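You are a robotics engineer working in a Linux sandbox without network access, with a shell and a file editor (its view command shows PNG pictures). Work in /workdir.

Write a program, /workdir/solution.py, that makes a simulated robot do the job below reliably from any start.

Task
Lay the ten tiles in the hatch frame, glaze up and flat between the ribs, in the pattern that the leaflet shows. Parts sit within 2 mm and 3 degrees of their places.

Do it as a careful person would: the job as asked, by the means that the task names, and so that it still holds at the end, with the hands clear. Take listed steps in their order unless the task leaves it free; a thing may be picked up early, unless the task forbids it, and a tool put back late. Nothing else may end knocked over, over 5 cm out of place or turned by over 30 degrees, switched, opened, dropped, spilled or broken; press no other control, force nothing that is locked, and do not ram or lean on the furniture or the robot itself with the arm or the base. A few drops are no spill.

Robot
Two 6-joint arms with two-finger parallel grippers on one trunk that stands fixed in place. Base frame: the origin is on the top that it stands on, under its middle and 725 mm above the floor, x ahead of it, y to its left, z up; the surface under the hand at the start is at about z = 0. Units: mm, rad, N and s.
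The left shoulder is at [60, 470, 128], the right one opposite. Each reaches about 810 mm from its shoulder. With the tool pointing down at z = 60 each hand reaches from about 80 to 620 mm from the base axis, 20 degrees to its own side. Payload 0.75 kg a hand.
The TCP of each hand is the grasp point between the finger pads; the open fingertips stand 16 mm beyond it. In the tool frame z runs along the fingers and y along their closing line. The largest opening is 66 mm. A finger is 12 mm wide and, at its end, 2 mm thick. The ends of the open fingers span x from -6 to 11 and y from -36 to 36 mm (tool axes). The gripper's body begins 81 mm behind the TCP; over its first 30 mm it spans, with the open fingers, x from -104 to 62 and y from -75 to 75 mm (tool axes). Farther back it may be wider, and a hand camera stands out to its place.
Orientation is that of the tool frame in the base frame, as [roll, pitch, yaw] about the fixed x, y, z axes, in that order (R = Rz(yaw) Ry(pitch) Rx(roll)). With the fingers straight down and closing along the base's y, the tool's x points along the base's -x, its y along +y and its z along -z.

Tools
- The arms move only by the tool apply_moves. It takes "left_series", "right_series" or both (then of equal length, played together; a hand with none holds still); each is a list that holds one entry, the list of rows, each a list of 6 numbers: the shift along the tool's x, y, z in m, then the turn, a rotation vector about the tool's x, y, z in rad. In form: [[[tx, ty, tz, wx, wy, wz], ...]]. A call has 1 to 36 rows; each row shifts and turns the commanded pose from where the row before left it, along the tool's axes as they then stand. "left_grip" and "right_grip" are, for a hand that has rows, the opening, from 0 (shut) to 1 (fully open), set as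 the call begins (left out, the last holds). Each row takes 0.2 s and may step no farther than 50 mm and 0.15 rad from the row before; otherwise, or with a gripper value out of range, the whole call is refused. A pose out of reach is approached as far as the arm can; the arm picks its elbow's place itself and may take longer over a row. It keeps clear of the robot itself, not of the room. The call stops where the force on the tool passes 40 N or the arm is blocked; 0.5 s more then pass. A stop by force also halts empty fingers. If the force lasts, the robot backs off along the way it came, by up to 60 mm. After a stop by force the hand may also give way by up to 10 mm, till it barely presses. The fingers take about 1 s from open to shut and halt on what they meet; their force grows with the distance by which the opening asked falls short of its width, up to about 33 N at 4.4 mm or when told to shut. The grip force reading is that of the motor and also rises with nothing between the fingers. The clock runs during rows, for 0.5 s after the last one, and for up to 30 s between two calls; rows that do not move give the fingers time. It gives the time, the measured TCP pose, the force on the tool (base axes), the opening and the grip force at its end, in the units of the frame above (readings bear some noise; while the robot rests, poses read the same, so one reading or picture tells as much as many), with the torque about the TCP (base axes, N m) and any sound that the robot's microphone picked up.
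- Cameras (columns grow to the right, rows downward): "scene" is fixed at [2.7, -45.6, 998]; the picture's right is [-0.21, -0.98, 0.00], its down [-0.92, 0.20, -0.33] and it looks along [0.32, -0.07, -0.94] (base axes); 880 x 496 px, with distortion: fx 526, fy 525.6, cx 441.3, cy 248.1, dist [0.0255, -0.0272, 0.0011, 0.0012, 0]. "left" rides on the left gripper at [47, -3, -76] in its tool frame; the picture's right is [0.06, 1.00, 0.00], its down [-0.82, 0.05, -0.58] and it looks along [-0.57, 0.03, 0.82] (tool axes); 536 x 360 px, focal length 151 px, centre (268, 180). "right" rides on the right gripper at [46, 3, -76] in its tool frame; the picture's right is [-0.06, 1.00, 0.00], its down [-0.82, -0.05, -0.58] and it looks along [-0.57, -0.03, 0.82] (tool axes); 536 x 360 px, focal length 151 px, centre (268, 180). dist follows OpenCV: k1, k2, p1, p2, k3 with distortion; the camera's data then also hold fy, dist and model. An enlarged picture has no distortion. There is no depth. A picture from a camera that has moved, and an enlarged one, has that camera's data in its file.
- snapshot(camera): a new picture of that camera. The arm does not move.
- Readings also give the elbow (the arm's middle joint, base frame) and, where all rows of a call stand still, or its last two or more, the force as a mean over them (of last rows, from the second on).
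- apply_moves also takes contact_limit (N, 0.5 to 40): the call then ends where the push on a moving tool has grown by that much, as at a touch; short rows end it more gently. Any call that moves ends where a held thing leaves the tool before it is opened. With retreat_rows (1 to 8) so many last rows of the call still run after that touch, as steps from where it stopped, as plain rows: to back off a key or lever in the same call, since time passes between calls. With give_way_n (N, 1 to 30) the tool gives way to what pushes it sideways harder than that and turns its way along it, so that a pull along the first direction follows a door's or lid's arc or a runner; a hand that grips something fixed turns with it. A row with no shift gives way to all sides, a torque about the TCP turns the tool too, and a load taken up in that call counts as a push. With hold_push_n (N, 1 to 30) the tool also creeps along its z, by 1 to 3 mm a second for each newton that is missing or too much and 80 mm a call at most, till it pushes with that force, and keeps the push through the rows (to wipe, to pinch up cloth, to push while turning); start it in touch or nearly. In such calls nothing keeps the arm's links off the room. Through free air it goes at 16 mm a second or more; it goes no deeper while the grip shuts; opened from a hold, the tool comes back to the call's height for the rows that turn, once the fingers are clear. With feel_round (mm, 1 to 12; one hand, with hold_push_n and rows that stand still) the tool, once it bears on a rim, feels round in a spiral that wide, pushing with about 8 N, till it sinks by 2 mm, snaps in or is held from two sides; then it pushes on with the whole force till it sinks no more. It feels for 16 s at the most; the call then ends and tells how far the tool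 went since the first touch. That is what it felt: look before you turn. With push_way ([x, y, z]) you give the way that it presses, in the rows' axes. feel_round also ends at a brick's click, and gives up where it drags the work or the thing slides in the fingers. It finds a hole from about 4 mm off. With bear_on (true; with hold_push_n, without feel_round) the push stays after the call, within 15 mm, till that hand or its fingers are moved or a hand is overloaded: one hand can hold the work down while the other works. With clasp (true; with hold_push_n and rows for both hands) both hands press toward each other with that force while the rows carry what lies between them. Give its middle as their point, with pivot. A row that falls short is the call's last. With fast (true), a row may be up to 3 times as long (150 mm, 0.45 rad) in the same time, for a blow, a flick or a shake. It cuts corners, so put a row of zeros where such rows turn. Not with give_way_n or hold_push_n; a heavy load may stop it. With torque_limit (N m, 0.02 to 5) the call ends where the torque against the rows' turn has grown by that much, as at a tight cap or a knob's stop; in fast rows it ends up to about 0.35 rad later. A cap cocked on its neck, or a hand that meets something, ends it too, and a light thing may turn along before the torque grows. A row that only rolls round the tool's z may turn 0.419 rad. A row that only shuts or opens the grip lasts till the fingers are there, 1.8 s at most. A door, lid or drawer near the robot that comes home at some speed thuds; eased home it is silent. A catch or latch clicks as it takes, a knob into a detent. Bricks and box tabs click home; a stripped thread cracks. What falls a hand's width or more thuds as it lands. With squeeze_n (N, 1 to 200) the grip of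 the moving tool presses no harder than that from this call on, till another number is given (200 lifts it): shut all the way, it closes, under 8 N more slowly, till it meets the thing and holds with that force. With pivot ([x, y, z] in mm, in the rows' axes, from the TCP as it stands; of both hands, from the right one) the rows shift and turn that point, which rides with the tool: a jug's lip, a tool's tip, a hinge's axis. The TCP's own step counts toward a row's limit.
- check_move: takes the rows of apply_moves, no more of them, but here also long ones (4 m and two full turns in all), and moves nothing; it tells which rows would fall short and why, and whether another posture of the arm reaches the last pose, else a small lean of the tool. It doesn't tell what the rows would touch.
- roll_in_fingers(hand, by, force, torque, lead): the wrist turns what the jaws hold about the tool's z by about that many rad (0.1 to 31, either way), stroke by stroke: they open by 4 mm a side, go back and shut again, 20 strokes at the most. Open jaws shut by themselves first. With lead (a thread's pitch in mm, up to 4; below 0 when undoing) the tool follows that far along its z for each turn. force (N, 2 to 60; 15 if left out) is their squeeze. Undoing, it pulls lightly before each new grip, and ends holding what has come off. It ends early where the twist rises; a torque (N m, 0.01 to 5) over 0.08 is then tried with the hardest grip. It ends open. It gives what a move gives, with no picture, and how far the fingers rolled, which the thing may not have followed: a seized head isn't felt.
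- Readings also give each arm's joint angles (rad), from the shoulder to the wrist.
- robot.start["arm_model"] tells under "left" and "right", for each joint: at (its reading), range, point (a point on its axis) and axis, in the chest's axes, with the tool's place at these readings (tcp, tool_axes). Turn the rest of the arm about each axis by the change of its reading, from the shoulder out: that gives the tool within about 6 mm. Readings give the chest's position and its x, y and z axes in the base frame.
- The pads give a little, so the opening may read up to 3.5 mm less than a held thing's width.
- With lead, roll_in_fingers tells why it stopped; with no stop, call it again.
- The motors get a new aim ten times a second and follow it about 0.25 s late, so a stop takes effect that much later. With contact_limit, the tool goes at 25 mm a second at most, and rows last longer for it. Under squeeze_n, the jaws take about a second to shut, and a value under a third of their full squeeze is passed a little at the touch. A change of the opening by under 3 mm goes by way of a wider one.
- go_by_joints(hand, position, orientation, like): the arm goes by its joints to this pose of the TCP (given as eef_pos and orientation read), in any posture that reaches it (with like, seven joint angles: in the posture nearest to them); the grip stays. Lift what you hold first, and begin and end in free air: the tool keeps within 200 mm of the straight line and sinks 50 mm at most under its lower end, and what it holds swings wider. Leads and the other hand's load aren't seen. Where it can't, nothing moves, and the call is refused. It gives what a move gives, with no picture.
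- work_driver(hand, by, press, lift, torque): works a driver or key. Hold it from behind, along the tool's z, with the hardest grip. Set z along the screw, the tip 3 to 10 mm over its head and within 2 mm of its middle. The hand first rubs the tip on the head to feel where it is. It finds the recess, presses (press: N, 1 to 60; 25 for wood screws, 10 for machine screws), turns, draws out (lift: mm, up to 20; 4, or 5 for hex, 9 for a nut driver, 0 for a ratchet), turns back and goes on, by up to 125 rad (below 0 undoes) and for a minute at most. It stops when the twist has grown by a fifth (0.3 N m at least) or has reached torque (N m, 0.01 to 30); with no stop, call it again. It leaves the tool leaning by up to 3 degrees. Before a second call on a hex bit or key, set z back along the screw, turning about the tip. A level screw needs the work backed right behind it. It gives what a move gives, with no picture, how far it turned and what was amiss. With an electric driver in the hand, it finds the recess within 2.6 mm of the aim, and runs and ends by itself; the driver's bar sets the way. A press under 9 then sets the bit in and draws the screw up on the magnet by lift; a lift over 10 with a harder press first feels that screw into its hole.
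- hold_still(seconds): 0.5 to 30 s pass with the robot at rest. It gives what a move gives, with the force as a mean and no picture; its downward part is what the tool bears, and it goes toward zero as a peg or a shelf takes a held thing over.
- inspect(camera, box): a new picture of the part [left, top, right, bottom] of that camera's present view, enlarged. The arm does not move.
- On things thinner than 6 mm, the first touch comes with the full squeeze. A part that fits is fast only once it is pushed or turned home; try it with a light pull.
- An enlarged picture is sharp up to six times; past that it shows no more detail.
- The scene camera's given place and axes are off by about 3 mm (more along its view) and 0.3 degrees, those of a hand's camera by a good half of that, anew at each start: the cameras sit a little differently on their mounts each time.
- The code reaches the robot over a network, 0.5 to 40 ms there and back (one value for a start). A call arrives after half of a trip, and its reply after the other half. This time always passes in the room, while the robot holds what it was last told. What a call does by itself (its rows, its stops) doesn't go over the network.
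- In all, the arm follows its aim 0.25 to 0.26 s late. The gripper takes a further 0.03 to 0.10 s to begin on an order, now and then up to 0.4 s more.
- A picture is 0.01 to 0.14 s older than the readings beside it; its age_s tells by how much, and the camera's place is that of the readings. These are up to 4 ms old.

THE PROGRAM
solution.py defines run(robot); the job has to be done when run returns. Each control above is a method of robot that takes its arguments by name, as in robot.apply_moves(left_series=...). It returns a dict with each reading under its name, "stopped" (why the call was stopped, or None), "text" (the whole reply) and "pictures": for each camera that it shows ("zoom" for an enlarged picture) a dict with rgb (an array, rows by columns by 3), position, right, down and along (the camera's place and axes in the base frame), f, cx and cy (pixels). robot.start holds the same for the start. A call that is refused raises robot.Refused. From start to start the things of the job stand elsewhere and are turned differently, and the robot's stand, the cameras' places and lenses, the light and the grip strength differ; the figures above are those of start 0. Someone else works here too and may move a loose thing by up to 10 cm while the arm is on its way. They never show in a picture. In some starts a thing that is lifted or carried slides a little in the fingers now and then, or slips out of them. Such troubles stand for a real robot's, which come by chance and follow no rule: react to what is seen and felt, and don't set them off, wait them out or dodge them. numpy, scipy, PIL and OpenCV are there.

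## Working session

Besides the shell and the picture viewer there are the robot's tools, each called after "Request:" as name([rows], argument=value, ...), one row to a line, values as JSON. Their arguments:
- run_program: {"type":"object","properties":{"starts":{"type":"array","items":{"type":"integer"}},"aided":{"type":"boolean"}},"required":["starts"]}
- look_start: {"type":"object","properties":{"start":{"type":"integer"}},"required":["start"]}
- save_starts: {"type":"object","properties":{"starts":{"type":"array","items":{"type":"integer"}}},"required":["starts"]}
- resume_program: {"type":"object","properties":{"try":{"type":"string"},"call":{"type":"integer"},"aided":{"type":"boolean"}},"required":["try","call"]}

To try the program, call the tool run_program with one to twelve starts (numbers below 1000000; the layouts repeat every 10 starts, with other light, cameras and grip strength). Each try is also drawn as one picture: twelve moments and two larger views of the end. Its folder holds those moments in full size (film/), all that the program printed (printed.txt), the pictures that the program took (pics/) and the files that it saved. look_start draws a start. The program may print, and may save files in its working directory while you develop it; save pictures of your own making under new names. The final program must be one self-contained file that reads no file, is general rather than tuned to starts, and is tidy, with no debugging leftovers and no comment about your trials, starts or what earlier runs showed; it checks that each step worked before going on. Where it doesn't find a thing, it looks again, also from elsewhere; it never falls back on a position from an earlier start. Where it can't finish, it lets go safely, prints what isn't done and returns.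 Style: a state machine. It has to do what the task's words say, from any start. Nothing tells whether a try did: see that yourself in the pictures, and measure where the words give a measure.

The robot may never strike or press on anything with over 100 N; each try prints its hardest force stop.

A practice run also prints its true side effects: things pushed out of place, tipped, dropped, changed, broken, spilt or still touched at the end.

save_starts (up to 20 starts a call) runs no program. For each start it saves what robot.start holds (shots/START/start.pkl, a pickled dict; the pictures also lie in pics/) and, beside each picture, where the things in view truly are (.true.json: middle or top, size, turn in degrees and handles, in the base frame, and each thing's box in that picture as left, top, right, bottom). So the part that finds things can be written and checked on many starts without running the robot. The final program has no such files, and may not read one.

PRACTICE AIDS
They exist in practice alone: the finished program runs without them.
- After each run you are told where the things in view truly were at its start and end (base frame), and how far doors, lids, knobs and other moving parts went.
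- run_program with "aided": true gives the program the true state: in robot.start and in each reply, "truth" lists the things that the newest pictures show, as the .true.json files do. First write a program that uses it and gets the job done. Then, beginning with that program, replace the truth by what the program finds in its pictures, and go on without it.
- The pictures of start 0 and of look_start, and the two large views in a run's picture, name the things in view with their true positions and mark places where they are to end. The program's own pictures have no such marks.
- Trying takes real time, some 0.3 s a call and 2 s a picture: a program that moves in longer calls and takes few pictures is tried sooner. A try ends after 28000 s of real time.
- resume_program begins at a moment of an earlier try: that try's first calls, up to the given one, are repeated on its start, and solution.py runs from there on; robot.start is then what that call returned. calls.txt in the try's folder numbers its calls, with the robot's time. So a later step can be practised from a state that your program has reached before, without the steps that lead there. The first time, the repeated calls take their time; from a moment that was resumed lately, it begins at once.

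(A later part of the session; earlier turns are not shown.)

```bash
cd /workdir; cat src/e_*.py
```

```text
# ---------------------------------------------------------------- what lies where, and how to take it

DEPTH = 5.0  # how far the fingertips reach down a tile's side
# In the hand's axes: the gripper's outline, and the points that must keep BASE_RADIUS from the arm's base.
BODY = [(x, side * y, 97) for x, y in ((-104, 35), (-25, 75), (25, 75), (75, 25)) for side in (-1, 1)]
BULK = [(20, 75, 97), (20, -75, 97), (-28, 75, 97), (-28, -75, 97), (38, 0, 140), (-57, 0, 140)]
BASE_RADIUS = 120.0
RELAY_COST = 4.5  # of setting a tile down for a new grip or for the other arm
TURNING_LEAN = 0.55  # of the hand that takes a tile to turn it over

Tile = namedtuple("Tile", "colour place")
# The hand's pose in the tile's axes, the tile's width between the fingers, and whether it is to be turned over.
Grip = namedtuple("Grip", "hand width turning", defaults=[False])


def alike(colour, place):
    """The poses in which a tile looks the same as at `place`."""
    square = SIZES[colour][0] == SIZES[colour][1]
    return [place @ flat(0, 0, k * QUARTER) for k in range(0, 4, 1 if square else 2)]


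def grips(colour):
    for k in range(4):
        length, width = np.roll(SIZES[colour], k)
        hand = flat(0, 0, k * QUARTER, THICK - DEPTH)
        if width < OPEN:
            for pitch in (0, 0.14, -0.14, 0.3, -0.3, 0.45, -0.45):
                yield Grip(hand @ twist((0, 0, 0, 0, pitch, 0)), width)
        if 30 < width < OPEN and colour not in GLAZES:
            yield Grip(hand @ twist((min(9, 0.35 * length) - length / 2, 0, -0.5, 0, -TURNING_LEAN, 0)), width, True)


def pitch_of(grip):
    return np.arccos(min(1, grip.hand[2, 2]))


def upended(tile, grip):
    """Rolls a tile over the edge that is farthest from the fingers, as far as the hand can lean.
    Gives the tile's pose then, that edge (x points away from the fingers) and the tile's height."""
    height = sum(SIZES[tile.colour]) - grip.width
    edge = tile.place @ flat(0, 0, yaw_of(grip.hand)) @ pose((height / 2, 0, 0))
    roll = TURNING_LEAN + (0.93 if height < 30 else 1.15)
    return edge @ twist((0, 0, 0, 0, roll, 0)) @ inverse(edge) @ tile.place, level(edge), height


def footprint(colour, place, margin=0.0):
    return carry(place, along(outline(np.array(SIZES[colour]) / 2 + margin), 8)[0])


def fingertips(hand, gap):
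    return carry(hand, [(x, side * (gap / 2 + 1.5), 0) for x in (-6, 0, 6) for side in (-1, 1)])


def strain(arm, hand):
    """How awkward a pose of the hand is: by the arm's stretch, and by how near the gripper's body
    comes to the leaflet at the back, the arm's own base and the trunk."""
    q = arm.joints(hand)
    if q is None or abs(q[5]) > arm.chain.limits[5, 1] - 0.25:
        return np.inf
    body, bulk = carry(hand, [*BODY, WRIST])[:, :2], carry(arm.chain.forward(q)[0], BULK)[:, :2]
    excess = [(np.linalg.norm(carry(hand, WRIST) - arm.shoulder[:3, 3]) - 540) / 22,
              (BASE_RADIUS + 6 - np.linalg.norm(bulk - arm.shoulder[:2, 3], axis=1).min()) / 2,
              (body[:, 0].max() - 470) / 35,
              (150 - np.linalg.norm(body - arm.shoulder[:2, 3], axis=1).min()) / 25,
              (100 - np.linalg.norm(body, axis=1).min()) / 20]
    return (np.maximum(excess, 0) ** 2).sum() + 0.08 * q[5] ** 2


class World:
    """Where the frame and the tiles are believed to be."""

    def __init__(self):
        self.frame = None
        self.loose = []  # tiles, in the base frame
        self.laid = {}  # for each filled slot, the tile's pose in the frame
        self.fallen = set()  # the glazes of tiles that left the fingers, and may lie any way up
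        self.misleading = []  # tiles that were not there on a closer look
        self.failed_grips = []  # the arm and its hand's pose for each pick that came to nothing

    def laid_tiles(self):
        return [Tile(slot.colour, place) for slot, place in self.laid.items()]

    def lacking(self, colour):
        return sum(slot.colour == colour for slot in SLOTS if slot not in self.laid)

    def complete(self):
        return self.frame is not None and len(self.loose) + len(self.laid) >= len(SLOTS)

    def forget(self, tile):
        self.loose = [other for other in self.loose if other is not tile]

    def is_laid(self, tile):
        return self.frame is not None and any(
            colour == tile.colour and apart(self.frame @ place, tile.place) < 22
            for colour, place in self.laid_tiles())

    def others(self, tile):
        """All tiles but one, loose or laid, in the base frame."""
        return ([other for other in self.loose if other is not tile]
                + [Tile(colour, self.frame @ place) for colour, place in self.laid_tiles()])

    def is_astray(self, tile):
        """Whether a loose tile lies on the frame or on another tile."""
        return tile.place[2, 3] > 6 or (np.abs((inverse(self.frame) @ tile.place)[:2, 3]) < OUTER).all()

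    def blocks(self, tile, slot):
        points = footprint(tile.colour, inverse(self.frame @ slot_pose(slot)) @ tile.place, -3)
        return self.is_astray(tile) and (np.abs(points[:, :2]) < np.array(SIZES[slot.colour]) / 2).all(1).any()

    def doubts(self, tile):
        """How often such a tile was looked for there in vain."""
        return sum(colour == tile.colour and apart(place, tile.place) < 20 for colour, place in self.misleading)

    def notice(self, plan, slack, trusted):
        """Takes up the loose tiles of a plan; a trusted one overrules what was known."""
        loose = [tile for tile in self.loose if tile.colour not in GLAZES]
        for colour in GLAZES:
            seen = [Tile(colour, place) for place in plan.tiles(colour, slack)]
            seen = sorted((tile for tile in seen if not self.is_laid(tile)), key=self.doubts)
            known = [tile for tile in self.loose if tile.colour == colour]
            first, second = (seen, known) if trusted else (known, seen)
            for tile in first:
                second.sort(key=lambda other: -apart(other.place, tile.place))
                if second and apart(second[-1].place, tile.place) < (30 if trusted else 70):
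                    second.pop()
            loose += (first + second)[:self.lacking(colour)]
        self.loose = loose

    def faces(self, colour):
        """The faces that a tile may show."""
        glaze = glaze_name(colour)
        return [glaze + " back"] * (glaze in self.fallen) + [glaze]

    def standing(self, plan, colour):
        return list(plan.standing(glaze_name(colour))) if glaze_name(colour) in self.fallen else []

    def guess(self, plan, colour):
        """Tiles that a plan may show besides those known, short of those that misled before."""
        tiles = [Tile(face, place) for face in self.faces(colour) for place in plan.guesses(face, self.others(None))]
        tiles += [Tile(colour, place @ flat(0, 0, QUARTER)) for place in self.standing(plan, colour)]
        return sorted((tile for tile in tiles if self.doubts(tile) < 2), key=self.doubts)

    def room(self, points, without=None):
        """For each point, the distance to the nearest thing that stands higher than it."""
        boxes = [(place, np.array(SIZES[colour]) / 2, place[2, 3] + THICK) for colour, place in self.others(without)]
        boxes += [(self.frame, OUTER, RIDGE), (self.frame @ pose((0, OUTER[1], 0)), (25, 18), RIDGE)]
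        room = np.full(points.shape[:-1], np.inf)
        for place, half, top in boxes:
            beyond = np.maximum(np.abs(carry(inverse(place), points)[..., :2]) - half, 0)
            room = np.minimum(room, np.where(points[..., 2] < top, np.linalg.norm(beyond, axis=-1), np.inf))
        return room

    def finger_room(self, tile, grip):
        return self.room(fingertips(tile.place @ grip.hand, grip.width), tile).min()

    def pick_cost(self, arm, tile, grip):
        hand, crowding = tile.place @ grip.hand, max(0, 14 - self.finger_room(tile, grip)) / 2.5
        failures = sum(failed is arm and apart(tried, hand) < 25 and tried[:3, 0] @ hand[:3, 0] > 0.97
                       for failed, tried in self.failed_grips)
        lean = self.turning_cost(arm, tile, grip) if grip.turning else 45 * pitch_of(grip)
        return strain(arm, arm.leaning(raised(hand, 12))) + crowding ** 2 + lean + 6 * failures

    def turning_cost(self, arm, tile, grip):
        """Of standing a tile on end where it lies; it needs room to fall, and the leaning gripper needs room too."""
        stood, edge, height = upended(tile, grip)
        hand, ahead = stood @ grip.hand, pose(edge[:3, 0] * (height + THICK)) @ tile.place
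        room = self.room(np.vstack([footprint(tile.colour, ahead), carry(raised(hand, -12), BODY)]), tile).min()
        folded = min(apart(T @ grip.hand @ pose(WRIST), arm.shoulder) for T in (tile.place, stood))
        cramped = (max(0, 25 - room) / 4) ** 2 + (max(0, 260 - folded) / 25) ** 2
        return np.inf if self.is_astray(tile) else strain(arm, raised(hand, 30)) + cramped

    def beside_tiles(self, hand, width):
        """Whether the fingers, holding a tile in its slot, come down on a neighbour."""
        return self.room(fingertips(level(hand, RIM), width + 6)).min() < 2

    def best_goal(self, arm, slot, grip):
        """The cost and the pose in the frame of the best way round to lay a tile so gripped."""
        options = []
        for goal in alike(slot.colour, slot_pose(slot)):
            hand = goal @ grip.hand
            outlook = np.abs(carry(hand, (60, 0, 0))[:2]) - INNER
            cost = (strain(arm, raised(self.frame @ hand, 20)) + max(0, outlook.max() + 20) / 25
                    + self.beside_tiles(self.frame @ hand, grip.width))
            options.append((cost, goal))
        return min(options, key=lambda option: option[0])

    def best_pick(self, arms, slot):
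        """The arm, tile and grip that best fill or clear a slot, and whether that arm lays the tile."""
        tiles = [tile for tile in self.loose if tile.colour not in GLAZES or self.blocks(tile, slot)]
        tiles = tiles or [tile for tile in self.loose if tile.colour == slot.colour]
        laying = {arm: [self.best_goal(arm, slot, grip)[0] for grip in grips(slot.colour)] for arm in arms}
        least, best, relay = np.inf, None, RELAY_COST + min(map(min, laying.values()))
        for arm, tile in product(arms, tiles):
            for k, grip in enumerate(grips(tile.colour)):
                direct = laying[arm][k] if tile.colour == slot.colour and pitch_of(grip) < 0.2 else np.inf
                cost = (self.pick_cost(arm, tile, grip) + min(direct, relay) + 8 * self.doubts(tile)
                        - 30 * self.is_astray(tile) - 12 * grip.turning)
                if cost < least:
                    least, best = cost, (arm, tile, grip, direct <= relay)
        return best

    def free_place(self, arm, taker, colour, grip):
        """A free place on the table where `arm` can set a tile down and `taker` can pick it up."""
        ring = footprint(colour, np.eye(4))
        places = [flat(x, y, yaw) for x in range(130, 440, 15) for y in range(-240, 241, 15)
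                  for yaw in np.arange(6) * np.pi / 6]
        places = [place for place in places if max(apart(place, a.shoulder) for a in (arm, taker)) < 590]
        room = self.room(np.array([carry(place, ring) for place in places])).min(1)
        crowding = (np.maximum(0, 40 - room) / 9) ** 2
        rough = [max(0, max(apart(place, a.shoulder) for a in (arm, taker)) - 500) / 25
                 + max(0, 190 - place[0, 3]) / 30 for place in places] + crowding
        least, best = np.inf, None
        for k in np.argsort(rough)[:25]:
            taking = min(self.pick_cost(taker, Tile(colour, places[k]), option)
                         for option in grips(colour) if option.turning or colour in GLAZES and pitch_of(option) < 0.1)
            for place in alike(colour, places[k]):
                cost = crowding[k] + taking + strain(arm, raised(place @ grip.hand, 20))
                if cost < least and room[k] > 8:
                    least, best = cost, place
        return best
```

```bash
cd /workdir; sed -n 1,310p src/f_*.py
```

```text
# ---------------------------------------------------------------- the state machine

ATTEMPTS = 16  # picks and searches for one slot
SETBACKS = 3  # failed tries to lower a held tile, before it is set down and picked anew
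RUBS = 6  # on a tile that doesn't lie flat
HALTS = 40
TRACKED = spread_of(0.7, 0.5, 0.003, 0.004)  # doubt in a pose that was measured a moment ago
KNOWN = spread_of(4, 0.1, 0.001, 0.02)  # in the frame's pose, on coming back to it
LANDED = spread_of(2, 2, 0.1, 0.04)  # in the pose of a tile that was let go over its slot
SEATED = spread_of(0.35, 0.05, 0.001, 0.008)  # in that of a tile between its ribs
# Doubt in the pose of a held tile, in the hand's axes: as it was gripped, and after it has slid.
GRIPPED = np.diag([0.5, 0.3, 0.4, 0.006, 0.012, 0.008]) ** 2
SLID = np.diag([3, 0.4, 3, 0.01, 0.1, 0.01]) ** 2


def offset(colour, place, goal):
    """How far a tile's corners are from where they should be: sideways, lowest and highest."""
    points = corners(np.array(SIZES[colour]) / 2)
    shifts = carry(inverse(goal) @ place, points) - points
    return np.abs(shifts[:, :2]).max(), shifts[:, 2].min(), shifts[:, 2].max()


def between_fingers(picture, colour):
    """The picture for a tile between the fingers: its edge shows against them, unless it is black."""
    picture = copy(picture)
    picture.hidden = picture.hidden & (colour == "black")
    return picture


def without_tile(picture, colour, T, margin):
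    picture = copy(picture)
    picture.hidden = picture.hidden | cover(picture, [(colour, T)], margin)
    return picture


def vantage(arm, point, height, swings=(0.5, -0.5, 1.0, -1.0)):
    """A pose from which the hand's camera looks down at a point."""
    yaw = np.arctan2(*(point[:2, 3] - arm.shoulder[:2, 3])[::-1])
    views = [arm.within_reach(flat(*point[:2, 3], yaw + swing, height) @ pose((-35, 0, 0))) for swing in swings]
    return min(views, key=lambda view: strain(arm, view))


def slant_views(arm, place):
    """A cost and two poses from which the camera looks across a tile from opposite corners."""
    pairs = []
    for yaw in np.arange(0.5, 4) * QUARTER + yaw_of(place):
        wanted = [flat(*place[:2, 3], yaw, TRAVEL) @ pose((-28, side, 0)) for side in (-55, 55)]
        views = [arm.within_reach(view) for view in wanted]
        cost = sum(strain(arm, view) + apart(view, wish) / 2 for view, wish in zip(views, wanted))
        pairs.append((cost + abs(wrapped(yaw - yaw_of(arm.hand()))), views))
    return min(pairs, key=lambda pair: pair[0])


class Job:
    """Each state is a method that does one step, checks it and returns the next state."""

    def __init__(self, robot):
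        self.robot, self.world = robot, World()
        self.arms = [Arm(robot, "left"), Arm(robot, "right")]
        self.arm, self.parked, self.calibrated = self.arms[0], set(), set()
        self.attempts, self.rubs = dict.fromkeys(SLOTS, 0), dict.fromkeys(SLOTS, 0)
        self.halts, self.setbacks, self.reviewed = 0, 0, False
        self.unchecked = set()  # filled slots that are to be looked at
        self.seated = set()  # those whose tiles were seen to lie flat
        self.slot = self.tile = self.tile_spread = self.grip = self.direct = None
        self.goal = self.landed = None  # in the frame: where the tile should lie, and where it does
        self.held = self.gripped = None  # the held tile's pose in the hand's axes: now, and at first
        self.standing = None  # of a tile on end: the foot of its glaze, with x toward its back, and its height

    def run(self):
        state = self.survey
        while state is not None:
            try:
                state = state()
            except (Halted, self.robot.Refused, np.linalg.LinAlgError) as reason:
                print(f"{state.__name__} was interrupted: {reason}")
                self.halts += 1
                state = self.recover if self.halts < HALTS else self.finish if self.halts < HALTS + 3 else None
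        missing = [f"{slot.colour} at ({slot.x}, {slot.y})" for slot in SLOTS if slot not in self.seated]
        print("Not done: no tile was seen seated for " + ", ".join(missing) if missing else "All ten tiles are laid.")

    # ---- arms

    def other(self):
        return self.arms[1 - self.arms.index(self.arm)]

    def park(self, arm):
        if arm not in self.parked:
            height = 220 if self.held is None or arm is not self.arm else TRAVEL
            arm.travel(flat(300, 1.1 * arm.shoulder[1, 3], np.pi, height))
            self.parked.add(arm)

    def take_turn(self, arm):
        self.arm = arm
        self.park(self.other())
        self.parked.discard(arm)

    def is_holding(self):
        return abs(self.arm.gap - self.grip.width) < 5

    def put_down(self, place):
        """Lowers the tile till the table holds it up, and lets go."""
        arm = self.arm
        arm.go(raised(place, 8) @ inverse(self.held), 70)
        for height in (-3, -6, -9, -12):
            target = raised(place, height) @ inverse(self.held)
            arm.go(target, 20, touching=True)
            if arm.error(target)[2] < -3.5:
                break
        self.held = None
        arm.grip(self.grip.width + 14)
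        arm.rise(max(TRAVEL, arm.hand()[2, 3] + 25))

    def poking(self, point):
        """A handy pose in which the shut fingertips touch a point from above."""
        arm, yaw = self.arm, yaw_of(self.arm.hand())
        hands = [arm.leaning(flat(*point[:2], yaw + k * QUARTER / 2, point[2])) for k in range(-3, 4)]
        return min(hands, key=lambda hand: strain(arm, raised(hand, 10)) + abs(wrapped(yaw_of(hand) - yaw)))

    # ---- looking

    def scene_plan(self):
        picture = Picture(self.robot.snapshot(camera="scene")["pictures"]["scene"])
        return Plan(picture, picture.place)

    def plan_round(self, picture, place):
        x, y, z = place[:3, 3]
        return Plan(picture, self.arm.camera(), (x - 200, x + 200, y - 200, y + 200), 1.5, z + THICK)

    def search(self, found):
        """Looks over the table with the hands' cameras, till found(plan) is true."""
        for x, y in ((380, 450), (400, 170), (220, 130), (220, -130), (400, -170), (380, -450)):
            self.take_turn(self.arms[y < 0] if self.held is None else self.arm)
            self.arm.travel(vantage(self.arm, flat(x, y, 0), 170 if self.held is None else 70))
            self.arm.find_fingers()
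            if found(Plan(self.arm.look(None), self.arm.camera())):
                return

    def sight_frame(self, picture, doubt=KNOWN):
        """Measures the frame where it is known within `doubt`, and learns the arm's errors from it.
        Gives the fit, or None."""
        arm, world = self.arm, self.world
        start, laid = inverse(arm.camera()) @ world.frame, world.laid_tiles()
        spread = arm.calibration.doubt(arm.q, world.frame) + doubt
        fit = fit_frame(picture, start, spread, laid)
        for seed in range(3):
            if sound(fit, 0.85, 40):
                break
            swept = sweep_frame(picture, start, spread, seed)
            fit = max(fit, fit_frame(picture, swept, spread_of(4, 3, 0.02, 0.02), laid), key=merit)
        if not sound(fit, 0.66, 30):
            return None
        arm.calibration.learn(arm.q, arm.mount @ fit.pose, level(world.frame), fit.spread + doubt)
        world.frame = arm.camera() @ fit.pose
        return fit

    def track_frame(self, picture, way):
        """Measures the frame again after the hand has gone a short way. Gives the fit, or None."""
        arm, world = self.arm, self.world
        start, spread = inverse(arm.camera()) @ world.frame, TRACKED * (1 + way / 60) ** 2
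        fit = fit_frame(picture, start, spread, world.laid_tiles(), (9, 4, 3))
        if not sound(fit, 0.6, 18):
            return self.sight_frame(picture)
        world.frame = arm.camera() @ fit.pose
        return fit

    def track_held(self, picture):
        """Measures how the tile sits in the fingers, and hides it from the rest of the picture.
        False if it isn't seen there, or has slid and is too narrow to be measured anew.
        A gleam can feign either, so after a setback it takes clearer signs."""
        arm, colour = self.arm, self.tile.colour
        if not self.is_holding():
            return False
        start, axes = inverse(arm.mount) @ self.gripped, adjoint(pose(rotation=self.gripped[:3, :3]))
        tight, loose, narrow = axes @ GRIPPED @ axes.T, axes @ SLID @ axes.T, SIZES[colour][1] < 30
        firm = fit_tile(between_fingers(picture, colour), colour, start, tight, (5, 3))
        slid = fit_tile(between_fingers(picture, colour), colour, start, loose, (16, 4, 3))
        has_slid = (merit(slid) - merit(firm) > (6 + 5 * self.setbacks if narrow else -1)
                    and surprise(slid.pose, start, tight + slid.spread) > 14)
        fit = slid if has_slid else firm
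        if not sound(fit, 0.35 - 0.1 * self.setbacks, 4):
            return False
        self.held = arm.mount @ fit.pose
        picture.hidden |= cover(picture, [(colour, fit.pose)], 1.0)
        return not (has_slid and narrow)

    def find_tile(self, picture, plan, colour):
        """The fit of the wanted tile in a picture, given the face that is up, and whether it lies on the table."""
        arm, world, expected, options = self.arm, self.world, self.tile.place, []
        guesses = sorted(plan.guesses(colour, world.others(self.tile)), key=lambda guess: apart(guess, expected))
        for place in guesses[:2] + [expected]:
            place = max(alike(colour, place), key=lambda option: option[:3, 0] @ expected[:3, 0])
            doubt = arm.calibration.doubt(arm.q, place) + spread_of(4, 0.1, 0.001, 0.08)
            ray = arm.camera()[:3, 3] - carry(place, (0, 0, THICK))
            crowded = world.room(footprint(colour, level(place)), self.tile).min() < 6
            for height in (0, 5, 12, 19) if crowded or world.doubts(self.tile) else (0,):
                start = pose(ray * (height - place[2, 3]) / ray[2]) @ level(place, place[2, 3])
                spread = doubt + spread_of(2, 4, 0.15, 0) * (height > 0)
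                fit = fit_tile(picture, colour, inverse(arm.camera()) @ start, spread, (16, 6, 3))
                seen = arm.camera() @ fit.pose
                shows = plan.share(colour, seen) > (0.25 if colour in GLAZES else 0.6)
                if not sound(fit, 0.58, 12) or not shows or world.is_laid(Tile(colour, seen)):
                    continue
                on_table = height == 0 and world.room(level(seen)[:3, 3], self.tile) > 5
                if on_table and sound(fit, 0.9, 20):
                    return fit, True
                options.append((fit.agree / fit.seen + 0.002 * fit.agree + 0.12 * on_table, fit, on_table))
        return max(options, key=lambda option: option[0])[1:] if options else (None, False)

    def track_tile(self):
        arm, (colour, place) = self.arm, self.tile
        fit = fit_tile(between_fingers(arm.look(), colour), colour, inverse(arm.camera()) @ place,
                       self.tile_spread + spread_of(1.5, 0.5, 0.004, 0.015))
        if sound(fit, 0.45, 7):
            self.update_tile(arm.camera() @ fit.pose, fit.spread)
        return sound(fit, 0.45, 7)

    def look_at_slot(self):
        frame = self.world.frame
        return self.arm.look_toward(frame[:3, 3], carry(frame @ self.goal, box_points(self.slot.colour)))

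    def measure_laid(self):
        """Looks at the slot's tile from two sides. Gives its pose in the frame, that pose's
        covariance, and in how many of the pictures it was seen."""
        arm, world, colour = self.arm, self.world, self.slot.colour
        place, spread, sights = self.goal, LANDED, 0
        for view in slant_views(arm, world.frame @ self.goal)[1]:
            way = apart(view, arm.hand())
            arm.go(view, 120, OPEN)
            picture = self.look_at_slot()
            rest = without_tile(picture, colour, inverse(arm.camera()) @ world.frame @ place, 2.5)
            frame = self.track_frame(rest, way)
            if frame is None:
                continue
            both = spread + 4 * adjoint(place) @ frame.spread @ adjoint(place).T + spread_of(0.15, 0.15, 0.002, 0.002)
            fit = fit_tile(picture, colour, frame.pose @ place, both)
            if sound(fit, 0.56, 10):
                gain = spread @ np.linalg.inv(both)
                place = place @ twist(gain @ twist_of(inverse(frame.pose @ place) @ fit.pose))
                spread, sights = spread - gain @ (both - fit.spread) @ gain.T, sights + 1
        return place, spread, sights

    # ---- keeping account

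    def update_tile(self, place, spread=None, colour=None):
        self.world.forget(self.tile)
        self.tile, self.tile_spread = Tile(colour or self.tile.colour, place), spread
        self.world.loose.append(self.tile)

    def count_as_laid(self):
        self.world.forget(self.tile)
        self.world.laid[self.slot] = self.goal
        self.unchecked.add(self.slot)

    def can_be_rubbed_in(self):
        """Whether the tile lies so near its slot that a rub is better than a new grip."""
        world, (colour, place) = self.world, self.tile
        if colour != self.slot.colour:
            return False
        self.landed = inverse(world.frame) @ place
        self.goal = min(alike(colour, slot_pose(self.slot)), key=lambda goal: offset(colour, self.landed, goal)[0])
        failures = sum(apart(hand, place) < 25 for _, hand in world.failed_grips)
        return offset(colour, self.landed, self.goal)[0] < (12 if self.rubs[self.slot] <= failures else 3.5)

    # ---- states

    def survey(self):
        """Both hands stand back for the scene camera; what it misses, the hands look for."""
        world = self.world
        for arm in sorted(self.arms, key=lambda arm: apart(arm.hand(), arm.shoulder)):
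            arm.find_fingers()
            self.park(arm)
        plans, before = [self.scene_plan()], world.frame
        world.frame, world.loose = plans[0].frame(), []
        world.notice(plans[0], 1.0, trusted=True)

        def found(plan):
            plans.append(plan)
            world.frame = plan.frame() if world.frame is None else world.frame
            world.notice(plan, 1.7, trusted=False)
            return world.complete()

        if not world.complete():
            self.search(found)
        world.frame = before if world.frame is None else world.frame
        if world.frame is None:
            return self.finish
        for colour, plan in product(GLAZES, plans):
            if sum(tile.colour.startswith(colour) for tile in world.loose) < world.lacking(colour):
                world.loose += world.guess(plan, colour)[:1]
        return self.calibrate

    def calibrate(self):
        """Each hand takes a close look at the frame once, which shows how its readings are off."""
        for arm in sorted(self.arms, key=lambda arm: -apart(arm.shoulder, self.world.frame)):
            if arm not in self.calibrated:
                self.take_turn(arm)
                arm.travel(vantage(arm, self.world.frame, 110))
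                self.sight_frame(arm.look(), spread_of(6, 0.1, 0.001, 0.025))
                self.calibrated.add(arm)
        return self.choose

    def choose(self):
        """Takes the next slot in the leaflet's order, and picks arm, tile and grip for it."""
        if self.unchecked:
            return self.revisit
        waiting = [slot for slot in SLOTS if slot not in self.world.laid and self.attempts[slot] < ATTEMPTS]
        if not waiting:
```

```bash
cd /workdir; sed -n 311,620p src/f_*.py; cat dev/foot.py dev/exp_flip.py
```

```text
            return self.review
        self.slot = waiting[0]
        self.attempts[self.slot] += 1
        best = self.world.best_pick(self.arms, self.slot)
        if best is None:
            self.attempts[self.slot] += 3
            return self.survey
        arm, self.tile, self.grip, self.direct = best
        self.take_turn(arm)
        return self.approach

    def approach(self):
        """Hovers by the tile and finds it with the hand's camera."""
        arm, world, (colour, expected) = self.arm, self.world, self.tile
        hand, behind = expected @ self.grip.hand, pose((-8 if SIZES[colour][0] > OPEN else -22, 0, 0))
        arm.travel(raised(hand, 35) if self.grip.turning else level(hand, TRAVEL + expected[2, 3]) @ behind, OPEN)
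        arm.find_fingers()
        picture = arm.look()
        plan = self.plan_round(picture, expected)
        for colour in world.faces(colour):
            fit, on_table = self.find_tile(picture, plan, colour)
            if fit is not None:
                break
        for place in world.standing(plan, colour):
            pushed_before = self.standing is not None and apart(self.standing[0], place) < 12
            if apart(place, expected) < 50 and (fit is None or not (sound(fit, 0.8, 20) or pushed_before)):
                floor = FLOOR * world.is_astray(Tile(colour, place))
                self.standing = place @ pose((-THICK / 2, 0, floor)), SIZES[colour][1]
                return self.topple
        if fit is None:
            world.misleading.append(self.tile)
            return self.seek_tile
        seen = arm.camera() @ fit.pose
        moved = (colour != self.tile.colour or apart(seen, expected) > 30
                 or abs(wrapped(yaw_of(seen) - yaw_of(expected))) > 0.25)
        if on_table:
            doubt = spread_of(60, 0.1, 0.001, 0.5) if moved else spread_of(9, 0.1, 0.001, 0.05)
            arm.calibration.learn(arm.q, arm.mount @ fit.pose, level(seen if moved else expected), fit.spread + doubt)
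        on_frame = not on_table and self.sight_frame(without_tile(picture, colour, fit.pose, 2.5))
        self.update_tile(arm.camera() @ fit.pose, fit.spread, colour)
        if on_frame and self.can_be_rubbed_in():
            self.count_as_laid()
            return self.rub_in
        moved |= abs(self.tile.place[2, 3] - expected[2, 3]) > 6
        return self.choose if moved or np.isinf(world.pick_cost(arm, self.tile, self.grip)) else self.grasp

    def seek_tile(self):
        """The tile was moved or has fallen: looks round from higher up."""
        arm, world, (colour, place) = self.arm, self.world, self.tile
        world.forget(self.tile)
        for swings in ((0.5, -0.5), (2.1, -2.1)):
            arm.travel(vantage(arm, place, 150, swings), OPEN)
            found = world.guess(self.plan_round(arm.look(None), level(place, 4)), colour)
            if found:
                world.loose.append(found[0])
                return self.choose
        return self.survey

    def grasp(self):
        """Lowers the open fingers round the tile, shuts them and lifts it."""
        arm, grip, world = self.arm, self.grip, self.world
        opening = grip.width + 2 * np.clip(world.finger_room(self.tile, grip) - 4, 2.5, 7.5)
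        slack = min(1.5, (opening - grip.width) / 5)

        def target(height):
            return arm.leaning(raised(self.tile.place @ grip.hand, height))

        def lower(height, leeway):
            arm.go(target(height), 70 if height else 30, opening)
            for _ in range(4):
                if not self.track_tile():
                    return False
                if arm.is_at(target(height), slack, leeway, 0.025, 0.02):
                    return True
                if not arm.settle(target(height), 0.8 * slack, 0.8 * leeway, 0.02, 0.015, tries=4) and not height:
                    break
            return arm.is_at(target(height), 2 * slack, 2 * leeway, 0.05, 0.05)

        world.failed_grips.append((arm, target(0)))
        if lower(14, 2.5) and lower(0, 0.7):
            arm.grip(0)
            if self.is_holding():
                world.failed_grips.pop()
                held = inverse(arm.hand()) @ self.tile.place
                squared = turn(np.cross(held[:3, :3] @ grip.hand[:3, 1], (0, 1, 0))) @ held[:3, :3]
                self.held = self.gripped = pose(held[:3, 3] * (1, 0, 1), squared)
                self.setbacks = 0
                world.forget(self.tile)
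                arm.rise(TRAVEL + self.tile.place[2, 3] / 2)
                return self.turn_over if grip.turning else self.carry_over if self.direct else self.set_down
            world.fallen.add(glaze_name(self.tile.colour))
            arm.grip(opening)
        arm.rise(TRAVEL)
        return self.choose

    def turn_over(self):
        """Stands a tile that lay on its face on end, by swinging the hand from one lean to the other."""
        stood, *self.standing = upended(Tile(self.tile.colour, level(self.tile.place)), self.grip)
        self.arm.go(raised(stood, 30) @ inverse(self.held), 60)
        if not self.is_holding():
            return self.recover
        self.put_down(stood)
        return self.topple

    def topple(self):
        """Pushes a standing tile over, so that it falls on its back."""
        arm, (foot, height) = self.arm, self.standing
        hand = self.poking(carry(foot, (-20, 0, height - 6)))
        arm.rise(hand[2, 3] + 25)
        arm.go(raised(hand, 25), 80, 0)
        arm.go(hand, 40)
        arm.settle(hand, 3.0, 1.5, 0.05, 0.2, tries=3)
        arm.go(pose(45 * foot[:3, 0]) @ hand, 40, touching=True)
        self.update_tile(level(foot @ pose((THICK + height / 2, 0, 0))))
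        arm.rise(TRAVEL)
        return self.seek_tile

    def set_down(self):
        """Sets the tile on the table where the other arm can take it, or where it can be turned over."""
        arm, world, colour = self.arm, self.world, self.tile.colour
        self.parked.discard(arm)
        grip = Grip(inverse(self.held), self.grip.width)
        takers = (self.other(), arm) if colour in GLAZES else (arm, self.other())
        places = (world.free_place(arm, taker, colour, grip) for taker in takers)
        place = next((place for place in places if place is not None), level(self.tile.place))
        arm.travel(raised(place, 10) @ inverse(self.held))
        self.track_held(arm.look())
        if not self.is_holding():
            return self.recover
        self.put_down(place)
        self.update_tile(place)
        return self.choose

    def carry_over(self):
        """Brings the tile over its slot and finds the frame from there; after a setback, from
        higher up and nearer the frame's middle."""
        arm, world = self.arm, self.world
        self.parked.discard(arm)
        cost, self.goal = world.best_goal(arm, self.slot, Grip(inverse(self.held), self.grip.width))
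        if np.isinf(cost):
            return self.set_down
        aside = pose(self.setbacks * np.r_[-0.3 * self.goal[:2, 3], 12])
        arm.travel(world.frame @ aside @ raised(self.goal, 40) @ inverse(self.held))
        picture = arm.look()
        if not self.track_held(picture):
            return self.recover
        return self.lay if self.sight_frame(picture) else self.seek_frame

    def seek_frame(self):
        """The frame is not seen under the hand: steps aside and looks for it."""
        world = self.world

        def found(plan):
            frame = plan.frame()
            world.frame = world.frame if frame is None else frame
            return frame is not None

        self.park(self.arm)
        if not found(self.scene_plan()):
            self.search(found)
        return self.set_back

    def lay(self):
        """Lowers the tile in two stages, squaring it to the slot in each, and lets go just over the ribs."""
        arm, world, colour = self.arm, self.world, self.tile.colour
        hand, lowest = self.goal @ inverse(self.held), RIDGE - FLOOR + 0.6
        if world.beside_tiles(world.frame @ hand, self.grip.width):
            lowest = max(lowest, FLOOR + THICK + 1.0 - fingertips(hand, self.grip.width)[:, 2].min())

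        def target(height):
            return world.frame @ raised(self.goal, height) @ inverse(self.held)

        for height, sideways, leeway in ((15, 1.4, 2.0), (lowest, 0.6, 1.2)):
            way, free = np.linalg.norm(arm.error(target(height))[:3]), True
            arm.go(target(height), 60 if height > 12 else 25)
            for lenience in np.linspace(1, 2, 7):
                picture = arm.look()
                if not self.track_held(picture):
                    return self.recover
                if not self.track_frame(picture, way):
                    return self.set_back
                off, low, high = offset(colour, inverse(world.frame) @ arm.hand() @ self.held, self.goal)
                between_ribs, above = off < 2.5 and high < 2.4, (low + high) / 2 - height
                if between_ribs or off < lenience * sideways and above < lenience * leeway:
                    break
                if height < 12 and (off > 4 or not free) or lenience == 2:
                    return self.set_back
                way, free = 0, arm.settle(target(height), 0.65 * sideways, leeway, tries=4)
        self.held, self.rubs[self.slot] = None, 0
        self.count_as_laid()
        arm.grip(self.grip.width + 7)
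        return self.check

    def set_back(self):
        """The tile didn't get to its slot: starts over, or sets it down and checks those that are laid."""
        self.setbacks += 1
        self.arm.rise(TRAVEL)
        if self.setbacks < SETBACKS:
            return self.carry_over
        self.attempts[self.slot] += 2
        self.unchecked = set(self.world.laid)
        return self.set_down

    def check(self):
        """Judges whether the tile lies flat between its ribs. One that rides on a rib stands
        2 to 4 mm high there; each rub makes that less likely, so the bounds grow with the rubs.
        A black tile merges with its dark joints, which makes it seem higher."""
        world, slot = self.world, self.slot
        self.arm.rise(TRAVEL - 5)
        self.landed, spread, sights = self.measure_laid()
        (off, _, high), trust = offset(slot.colour, self.landed, self.goal), min(self.rubs[slot], 3)
        high -= 0.5 * (slot.colour == "black")
        self.seated.discard(slot)
        if sights >= (2 if trust < 2 else 1) and high < 1.0 + 0.5 * trust and off < 1.3 + 0.3 * trust:
            error = twist_of(inverse(self.goal) @ self.landed)
            world.laid[slot] = self.goal @ twist(SEATED @ np.linalg.solve(spread + SEATED, error))
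            self.seated.add(slot)
            if world.loose:
                world.notice(self.scene_plan(), 1.0, trusted=True)
        elif self.rubs[slot] < RUBS and sights == 2 and off < 3.5 and high < 6.5:
            return self.rub_in
        elif self.rubs[slot] < RUBS and self.attempts[slot] < ATTEMPTS:
            world.loose.append(Tile(slot.colour, world.frame @ world.laid.pop(slot)))
        self.unchecked.discard(slot)
        return self.choose

    def rub_in(self):
        """Presses on a tile that rides on a rib and rubs it toward its place, till it drops in."""
        arm, frame = self.arm, self.world.frame
        self.rubs[self.slot] += 1
        top = carry(frame @ self.landed, (0, 0, THICK))
        hand = self.poking(top)
        arm.go(arm.within_reach(raised(hand, 20)), 120, 0)
        arm.go(raised(hand, 5), 40)
        arm.settle(raised(hand, 5), 2.0, 2.0, 0.05, 0.2, tries=3)
        back = (frame @ self.goal - frame @ self.landed)[:2, 3]
        angles = np.arctan2(back[1], back[0]) + np.arange(17) * np.pi / 4
        sizes = np.linspace(1, 0.3, len(angles)) * min(9, 4.5 + 1.5 * self.rubs[self.slot])
        depth = min(4.5, 3 + top[2] - carry(frame @ self.goal, (0, 0, THICK))[2])
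        arm.rub(raised(hand, -depth), [*(back + sizes[:, None] * np.c_[np.cos(angles), np.sin(angles)]), back])
        arm.go(raised(hand, 12), 60, touching=True)
        return self.check

    def revisit(self):
        """Goes back to a laid tile for a check."""
        self.slot = min(self.unchecked, key=SLOTS.index)
        self.goal = slot_pose(self.slot)
        place = self.world.frame @ self.goal
        self.take_turn(min(self.arms, key=lambda arm: slant_views(arm, place)[0] + 2 * (arm is not self.arm)))
        self.arm.travel(slant_views(self.arm, place)[1][0], OPEN)
        self.sight_frame(self.look_at_slot())
        return self.check

    def recover(self):
        """After a stop or a lost tile: goes on with what the fingers still hold, else looks for it."""
        arm, was_held = self.arm, self.held
        self.parked.clear()
        arm.play([arm.command] * 6)
        if was_held is not None and self.is_holding():
            arm.rise(TRAVEL)
            return self.set_back if self.direct and self.track_held(arm.look()) else self.set_down
        self.held = None
        if was_held is not None:
            self.world.fallen.add(glaze_name(self.tile.colour))
            self.update_tile(level(arm.hand() @ was_held))
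        arm.rise(TRAVEL)
        arm.grip(OPEN)
        return self.survey if was_held is None else self.seek_tile

    def review(self):
        """Once at the end: checks every tile again, and gives each empty slot more tries."""
        if self.reviewed:
            return self.finish
        self.reviewed, self.unchecked = True, set(self.world.laid)
        self.attempts = dict.fromkeys(SLOTS, ATTEMPTS // 2)
        self.rubs = {slot: min(rubs + 1, 3) for slot, rubs in self.rubs.items()}
        return self.choose

    def finish(self):
        """Sets down what is still held, and takes the hands away."""
        if self.held is not None and self.is_holding():
            self.set_down()
        self.held = None
        for arm in self.arms:
            self.park(arm)
        return None


def run(robot):
    Job(robot).run()

# ======== development logging
import pickle,time,traceback
np.set_printoptions(precision=1, suppress=True, linewidth=200)
FITS=[]; DRIVES=[]; NOW={'call':0,'clock':0,'truth':None,'job':None,'state':''}; OUT=open('log.txt','w'); DEG=np.r_[1,1,1,57.3,57.3,57.3]
def say(*a): print('%4d %5.0f'%(NOW['call'],NOW['clock']),*a,file=OUT,flush=True)
class Proxy:
    def __init__(s,r): s.r=r; s.start=r.start; s.Refused=r.Refused
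    def __getattr__(s,n):
        f=getattr(s.r,n)
        def g(**k):
            NOW['call']+=1; r=f(**k); NOW['clock']=r.get('clock',NOW['clock'])
            for h in('left','right'): NOW['force_'+h]=r.get(h+'_force',NOW.get('force_'+h))
            if r.get('truth'): NOW['truth']=r['truth']
            for p in r.get('pictures',{}).values(): p['call']=NOW['call']
            if r.get('stopped'): say('  STOPPED',r['stopped'])
            for l in r.get('text','').split('\n'):
                if 'sound' in l or 'heard' in l or 'short' in l: say('  TEXT',l[:300])
            return r
        return g
_pi=Picture.__init__
def pi(s,d): _pi(s,d); s.call=d.get('call',0)
Picture.__init__=pi
def wrapfit(name):
    f=globals()[name]
    def g(picture,*a):
        r=f(picture,*a); start=a[1] if name=='fit_tile' else a[0] if name=='fit_frame' else inverse(a[0])
        FITS.append(dict(name=name,call=picture.call,state=NOW['state'],hidden=np.packbits(picture.hidden),args=[[tuple(t) for t in x] if isinstance(x,list) else x for x in a],fit=tuple(r),slot=SLOTS.index(NOW['job'].slot) if NOW['job'].slot else -1,mount=NOW['job'].arm.mount,camera=NOW['job'].arm.camera(),truth=NOW['truth'],q=NOW['job'].arm.q,arm=NOW['job'].arm.name))
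        say('   ',name[4:],'%d/%d'%(r.agree,r.seen),'moved',twist_of(inverse(start)@r.pose)*DEG); return r
    globals()[name]=g
for n in ('fit_tile','fit_frame','fit_fingers'): wrapfit(n)
_offset=offset
def offset(c,p,g):
    r=_offset(c,p,g)
    if NOW['state']!='check': say('   offset %.2f %.1f %.1f'%r,twist_of(inverse(g)@p)*DEG)
    return r
_surprise=surprise
def surprise(T,E,S):
    r=_surprise(T,E,S)
    if r>10: say('   surprise %.1f'%r,twist_of(inverse(E)@T)*DEG,'sd',np.sqrt(np.diag(S))*DEG)
    return r
def true_tile(job):
    if not NOW['truth']: return ''
    T=NOW['truth']; T=T['things'] if isinstance(T,dict) else T
    F=[t for t in T if 'frame' in t['name']]; tiles=[t for t in T if 'tile' in t['name']]
    if not F or not tiles: return ''
    F=flat(*F[0]['centre'][:2],np.radians(F[0]['yaw']))@pose((0,-8.5,0))
    if F[:3,0]@job.world.frame[:3,0]<0: F=F@pose((0,8.5,0))@flat(0,0,np.pi)@pose((0,-8.5,0))
    G=F@slot_pose(job.slot); t=min(tiles,key=lambda t:apart(pose(t['centre']),G))
    return 'TRUE %s tilt %s z %s at %s'%(job.slot.colour,t['tilt'],t['foot_top_z'],carry(inverse(G),t['centre'])[:2])
_drive=Arm.drive
def drive(self,q,*a,**k):
    q0=self.q.copy(); tr=self.friction.state.copy(); _drive(self,q,*a,**k); DRIVES.append((NOW['call'],NOW['state'],self.name,q0,q,self.q.copy(),tr))
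    A,B,C=(self.chain.forward(x)[0] for x in (q,self.q,q0)); say('      drive',self.name[0],A[:3,3]-C[:3,3],'miss',B[:3,3]-A[:3,3],'at',self.hand()[:3,3],'gap',self.gap)
Arm.drive=drive
_rub=Arm.rub
def rub(self,target,strokes):
    _rub(self,target,strokes); say('      rubbed: hand-target',-self.error(target)[:3],'force',NOW.get('force_'+self.name))
Arm.rub=rub
_settle=Arm.settle
def settle(self,target,*a,**k):
    e=self.error(target); r=_settle(self,target,*a,**k); say('     settle' if r else '     BLOCKED',e*DEG,'->',self.error(target)*DEG); return r
Arm.settle=settle
_ml=Job.measure_laid
def measure_laid(self):
    r=_ml(self); say('   verdict %d %.1f %.1f %.1f'%(r[2],*_offset(self.slot.colour,r[0],self.goal))); return r
Job.measure_laid=measure_laid
def wrapstate(n):
    f=getattr(Job,n)
    def g(self):
        NOW['job']=self; NOW['state']=n; extra=''
        if n=='approach': extra='%s %s <%s> %s r=%.0f direct=%s width %s grip %s'%(self.slot,self.arm.name,self.tile.colour,self.tile.place[:3,3],apart(self.tile.place,self.arm.shoulder),self.direct,self.grip.width,twist_of(self.grip.hand)*DEG)
        if n in('carry_over','set_down','lay'): extra='hand in tile %s gap %.1f'%(twist_of(inverse(self.held))*DEG,self.arm.gap)
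        if n=='topple': extra='foot %s height %s'%(twist_of(self.standing[0])*DEG,self.standing[1])
        if n in('topple','approach','grasp') and NOW['truth']: extra+=' ODD %s'%[(t['name'][:6],t['centre'],t['yaw'],t['tilt']) for t in (NOW['truth']['things'] if isinstance(NOW['truth'],dict) else NOW['truth']) if t['tilt']>3 and 'tile' in t['name']]
        if n in('calibrate',): extra='loose %d frame %s'%(len(self.world.loose),twist_of(self.world.frame)*DEG)
        say(n.upper(),extra); r=f(self)
        if n=='revisit': say('   REVISITED',self.slot.colour,self.slot.x,self.slot.y,self.arm.name)
        if n=='check': say('  ',true_tile(self),'rubs',self.rubs[self.slot],'->',r.__name__,'SEATED' if self.slot in self.seated else 'NO')
        return r
    g.__name__=n; setattr(Job,n,g)
for n in 'seek_tile survey calibrate choose approach grasp set_down carry_over seek_frame lay set_back check revisit recover review finish rub_in turn_over topple'.split():
    if hasattr(Job,n): wrapstate(n)
def run(robot):
    t0=time.time()
    try: Job(Proxy(robot)).run()
    except Exception: say(traceback.format_exc()); print(traceback.format_exc()[-600:])
    finally: pickle.dump((FITS,DRIVES),open('log.pkl','wb')); say('real %.0f cpu %.0f'%(time.time()-t0,time.process_time()))

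# ======== development: turns tiles face down on purpose
ORDER=[2,3,4,5,8,1,0,6,7,9]; STOP_AFTER=6
MODE={2:'flip',3:'stand',4:'stand',5:'frame',8:'flip',1:'flip'}
TODO={SLOTS[k]:v for k,v in MODE.items()}; SLOTS[:]=[SLOTS[k] for k in ORDER]; SP={'mode':None}
_choose=Job.choose
def choose(self):
    w=self.world; waiting=[s for s in SLOTS if s not in w.laid and self.attempts[s]<ATTEMPTS]
    if not self.unchecked and (not waiting or SLOTS.index(waiting[0])>=STOP_AFTER): return self.finish
    if not self.unchecked and waiting[0] in TODO:
        self.slot=waiting[0]; best=(60,None)
        for arm,t in product(self.arms,[t for t in w.loose if t.colour==self.slot.colour]):
            for g in grips(t.colour+' back'):
                if g.turning:
                    c=w.pick_cost(arm,t,g)
                    if TODO[self.slot]=='frame': c+=strain(arm,upended(Tile(t.colour,pose((*(w.frame[:2,3]-t.place[:2,3]),18))@t.place),g)[0]@g.hand)
                    if c<best[0]: best=(c,(arm,t,g))
        say('SPOIL',TODO[self.slot],best[0]); self.attempts[self.slot]+=1
        if best[1] is None or self.attempts[self.slot]>4: TODO.pop(self.slot); self.attempts[self.slot]=0
        else:
            arm,self.tile,self.grip=best[1]; self.direct=False; self.take_turn(arm); return self.approach
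    return _choose(self)
choose.__name__='choose'; Job.choose=choose
_turn=Job.turn_over
def turn_over(self):
    SP['mode']=TODO.pop(self.slot,None)
    if SP['mode']: self.attempts[self.slot]=0; self.world.fallen.add(self.slot.colour)
    if SP['mode']=='frame':
        at=self.world.frame@pose((RNG.uniform(-70,-50),RNG.uniform(-55,-45),0)); place=pose((*(at[:2,3]-self.tile.place[:2,3]),0))@level(self.tile.place)
        self.arm.travel(raised(place,40)@inverse(self.held))
        stood,edge,h=upended(Tile(self.tile.colour,place),self.grip); stood=raised(stood,8.4); self.standing=raised(edge,8.4),h
        self.arm.go(raised(stood,30)@inverse(self.held),60); self.put_down(stood); return self.topple
    return _turn(self)
turn_over.__name__='turn_over'; Job.turn_over=turn_over
_topple=Job.topple
def topple(self):
    mode,SP['mode']=SP['mode'],None
    if mode=='stand':
        self.update_tile(level(self.standing[0])@flat(*RNG.uniform(-20,20,2),1.0)); self.standing=None; return self.seek_tile
    return _topple(self)
topple.__name__='topple'; Job.topple=topple
RNG=np.random.default_rng(3)
```

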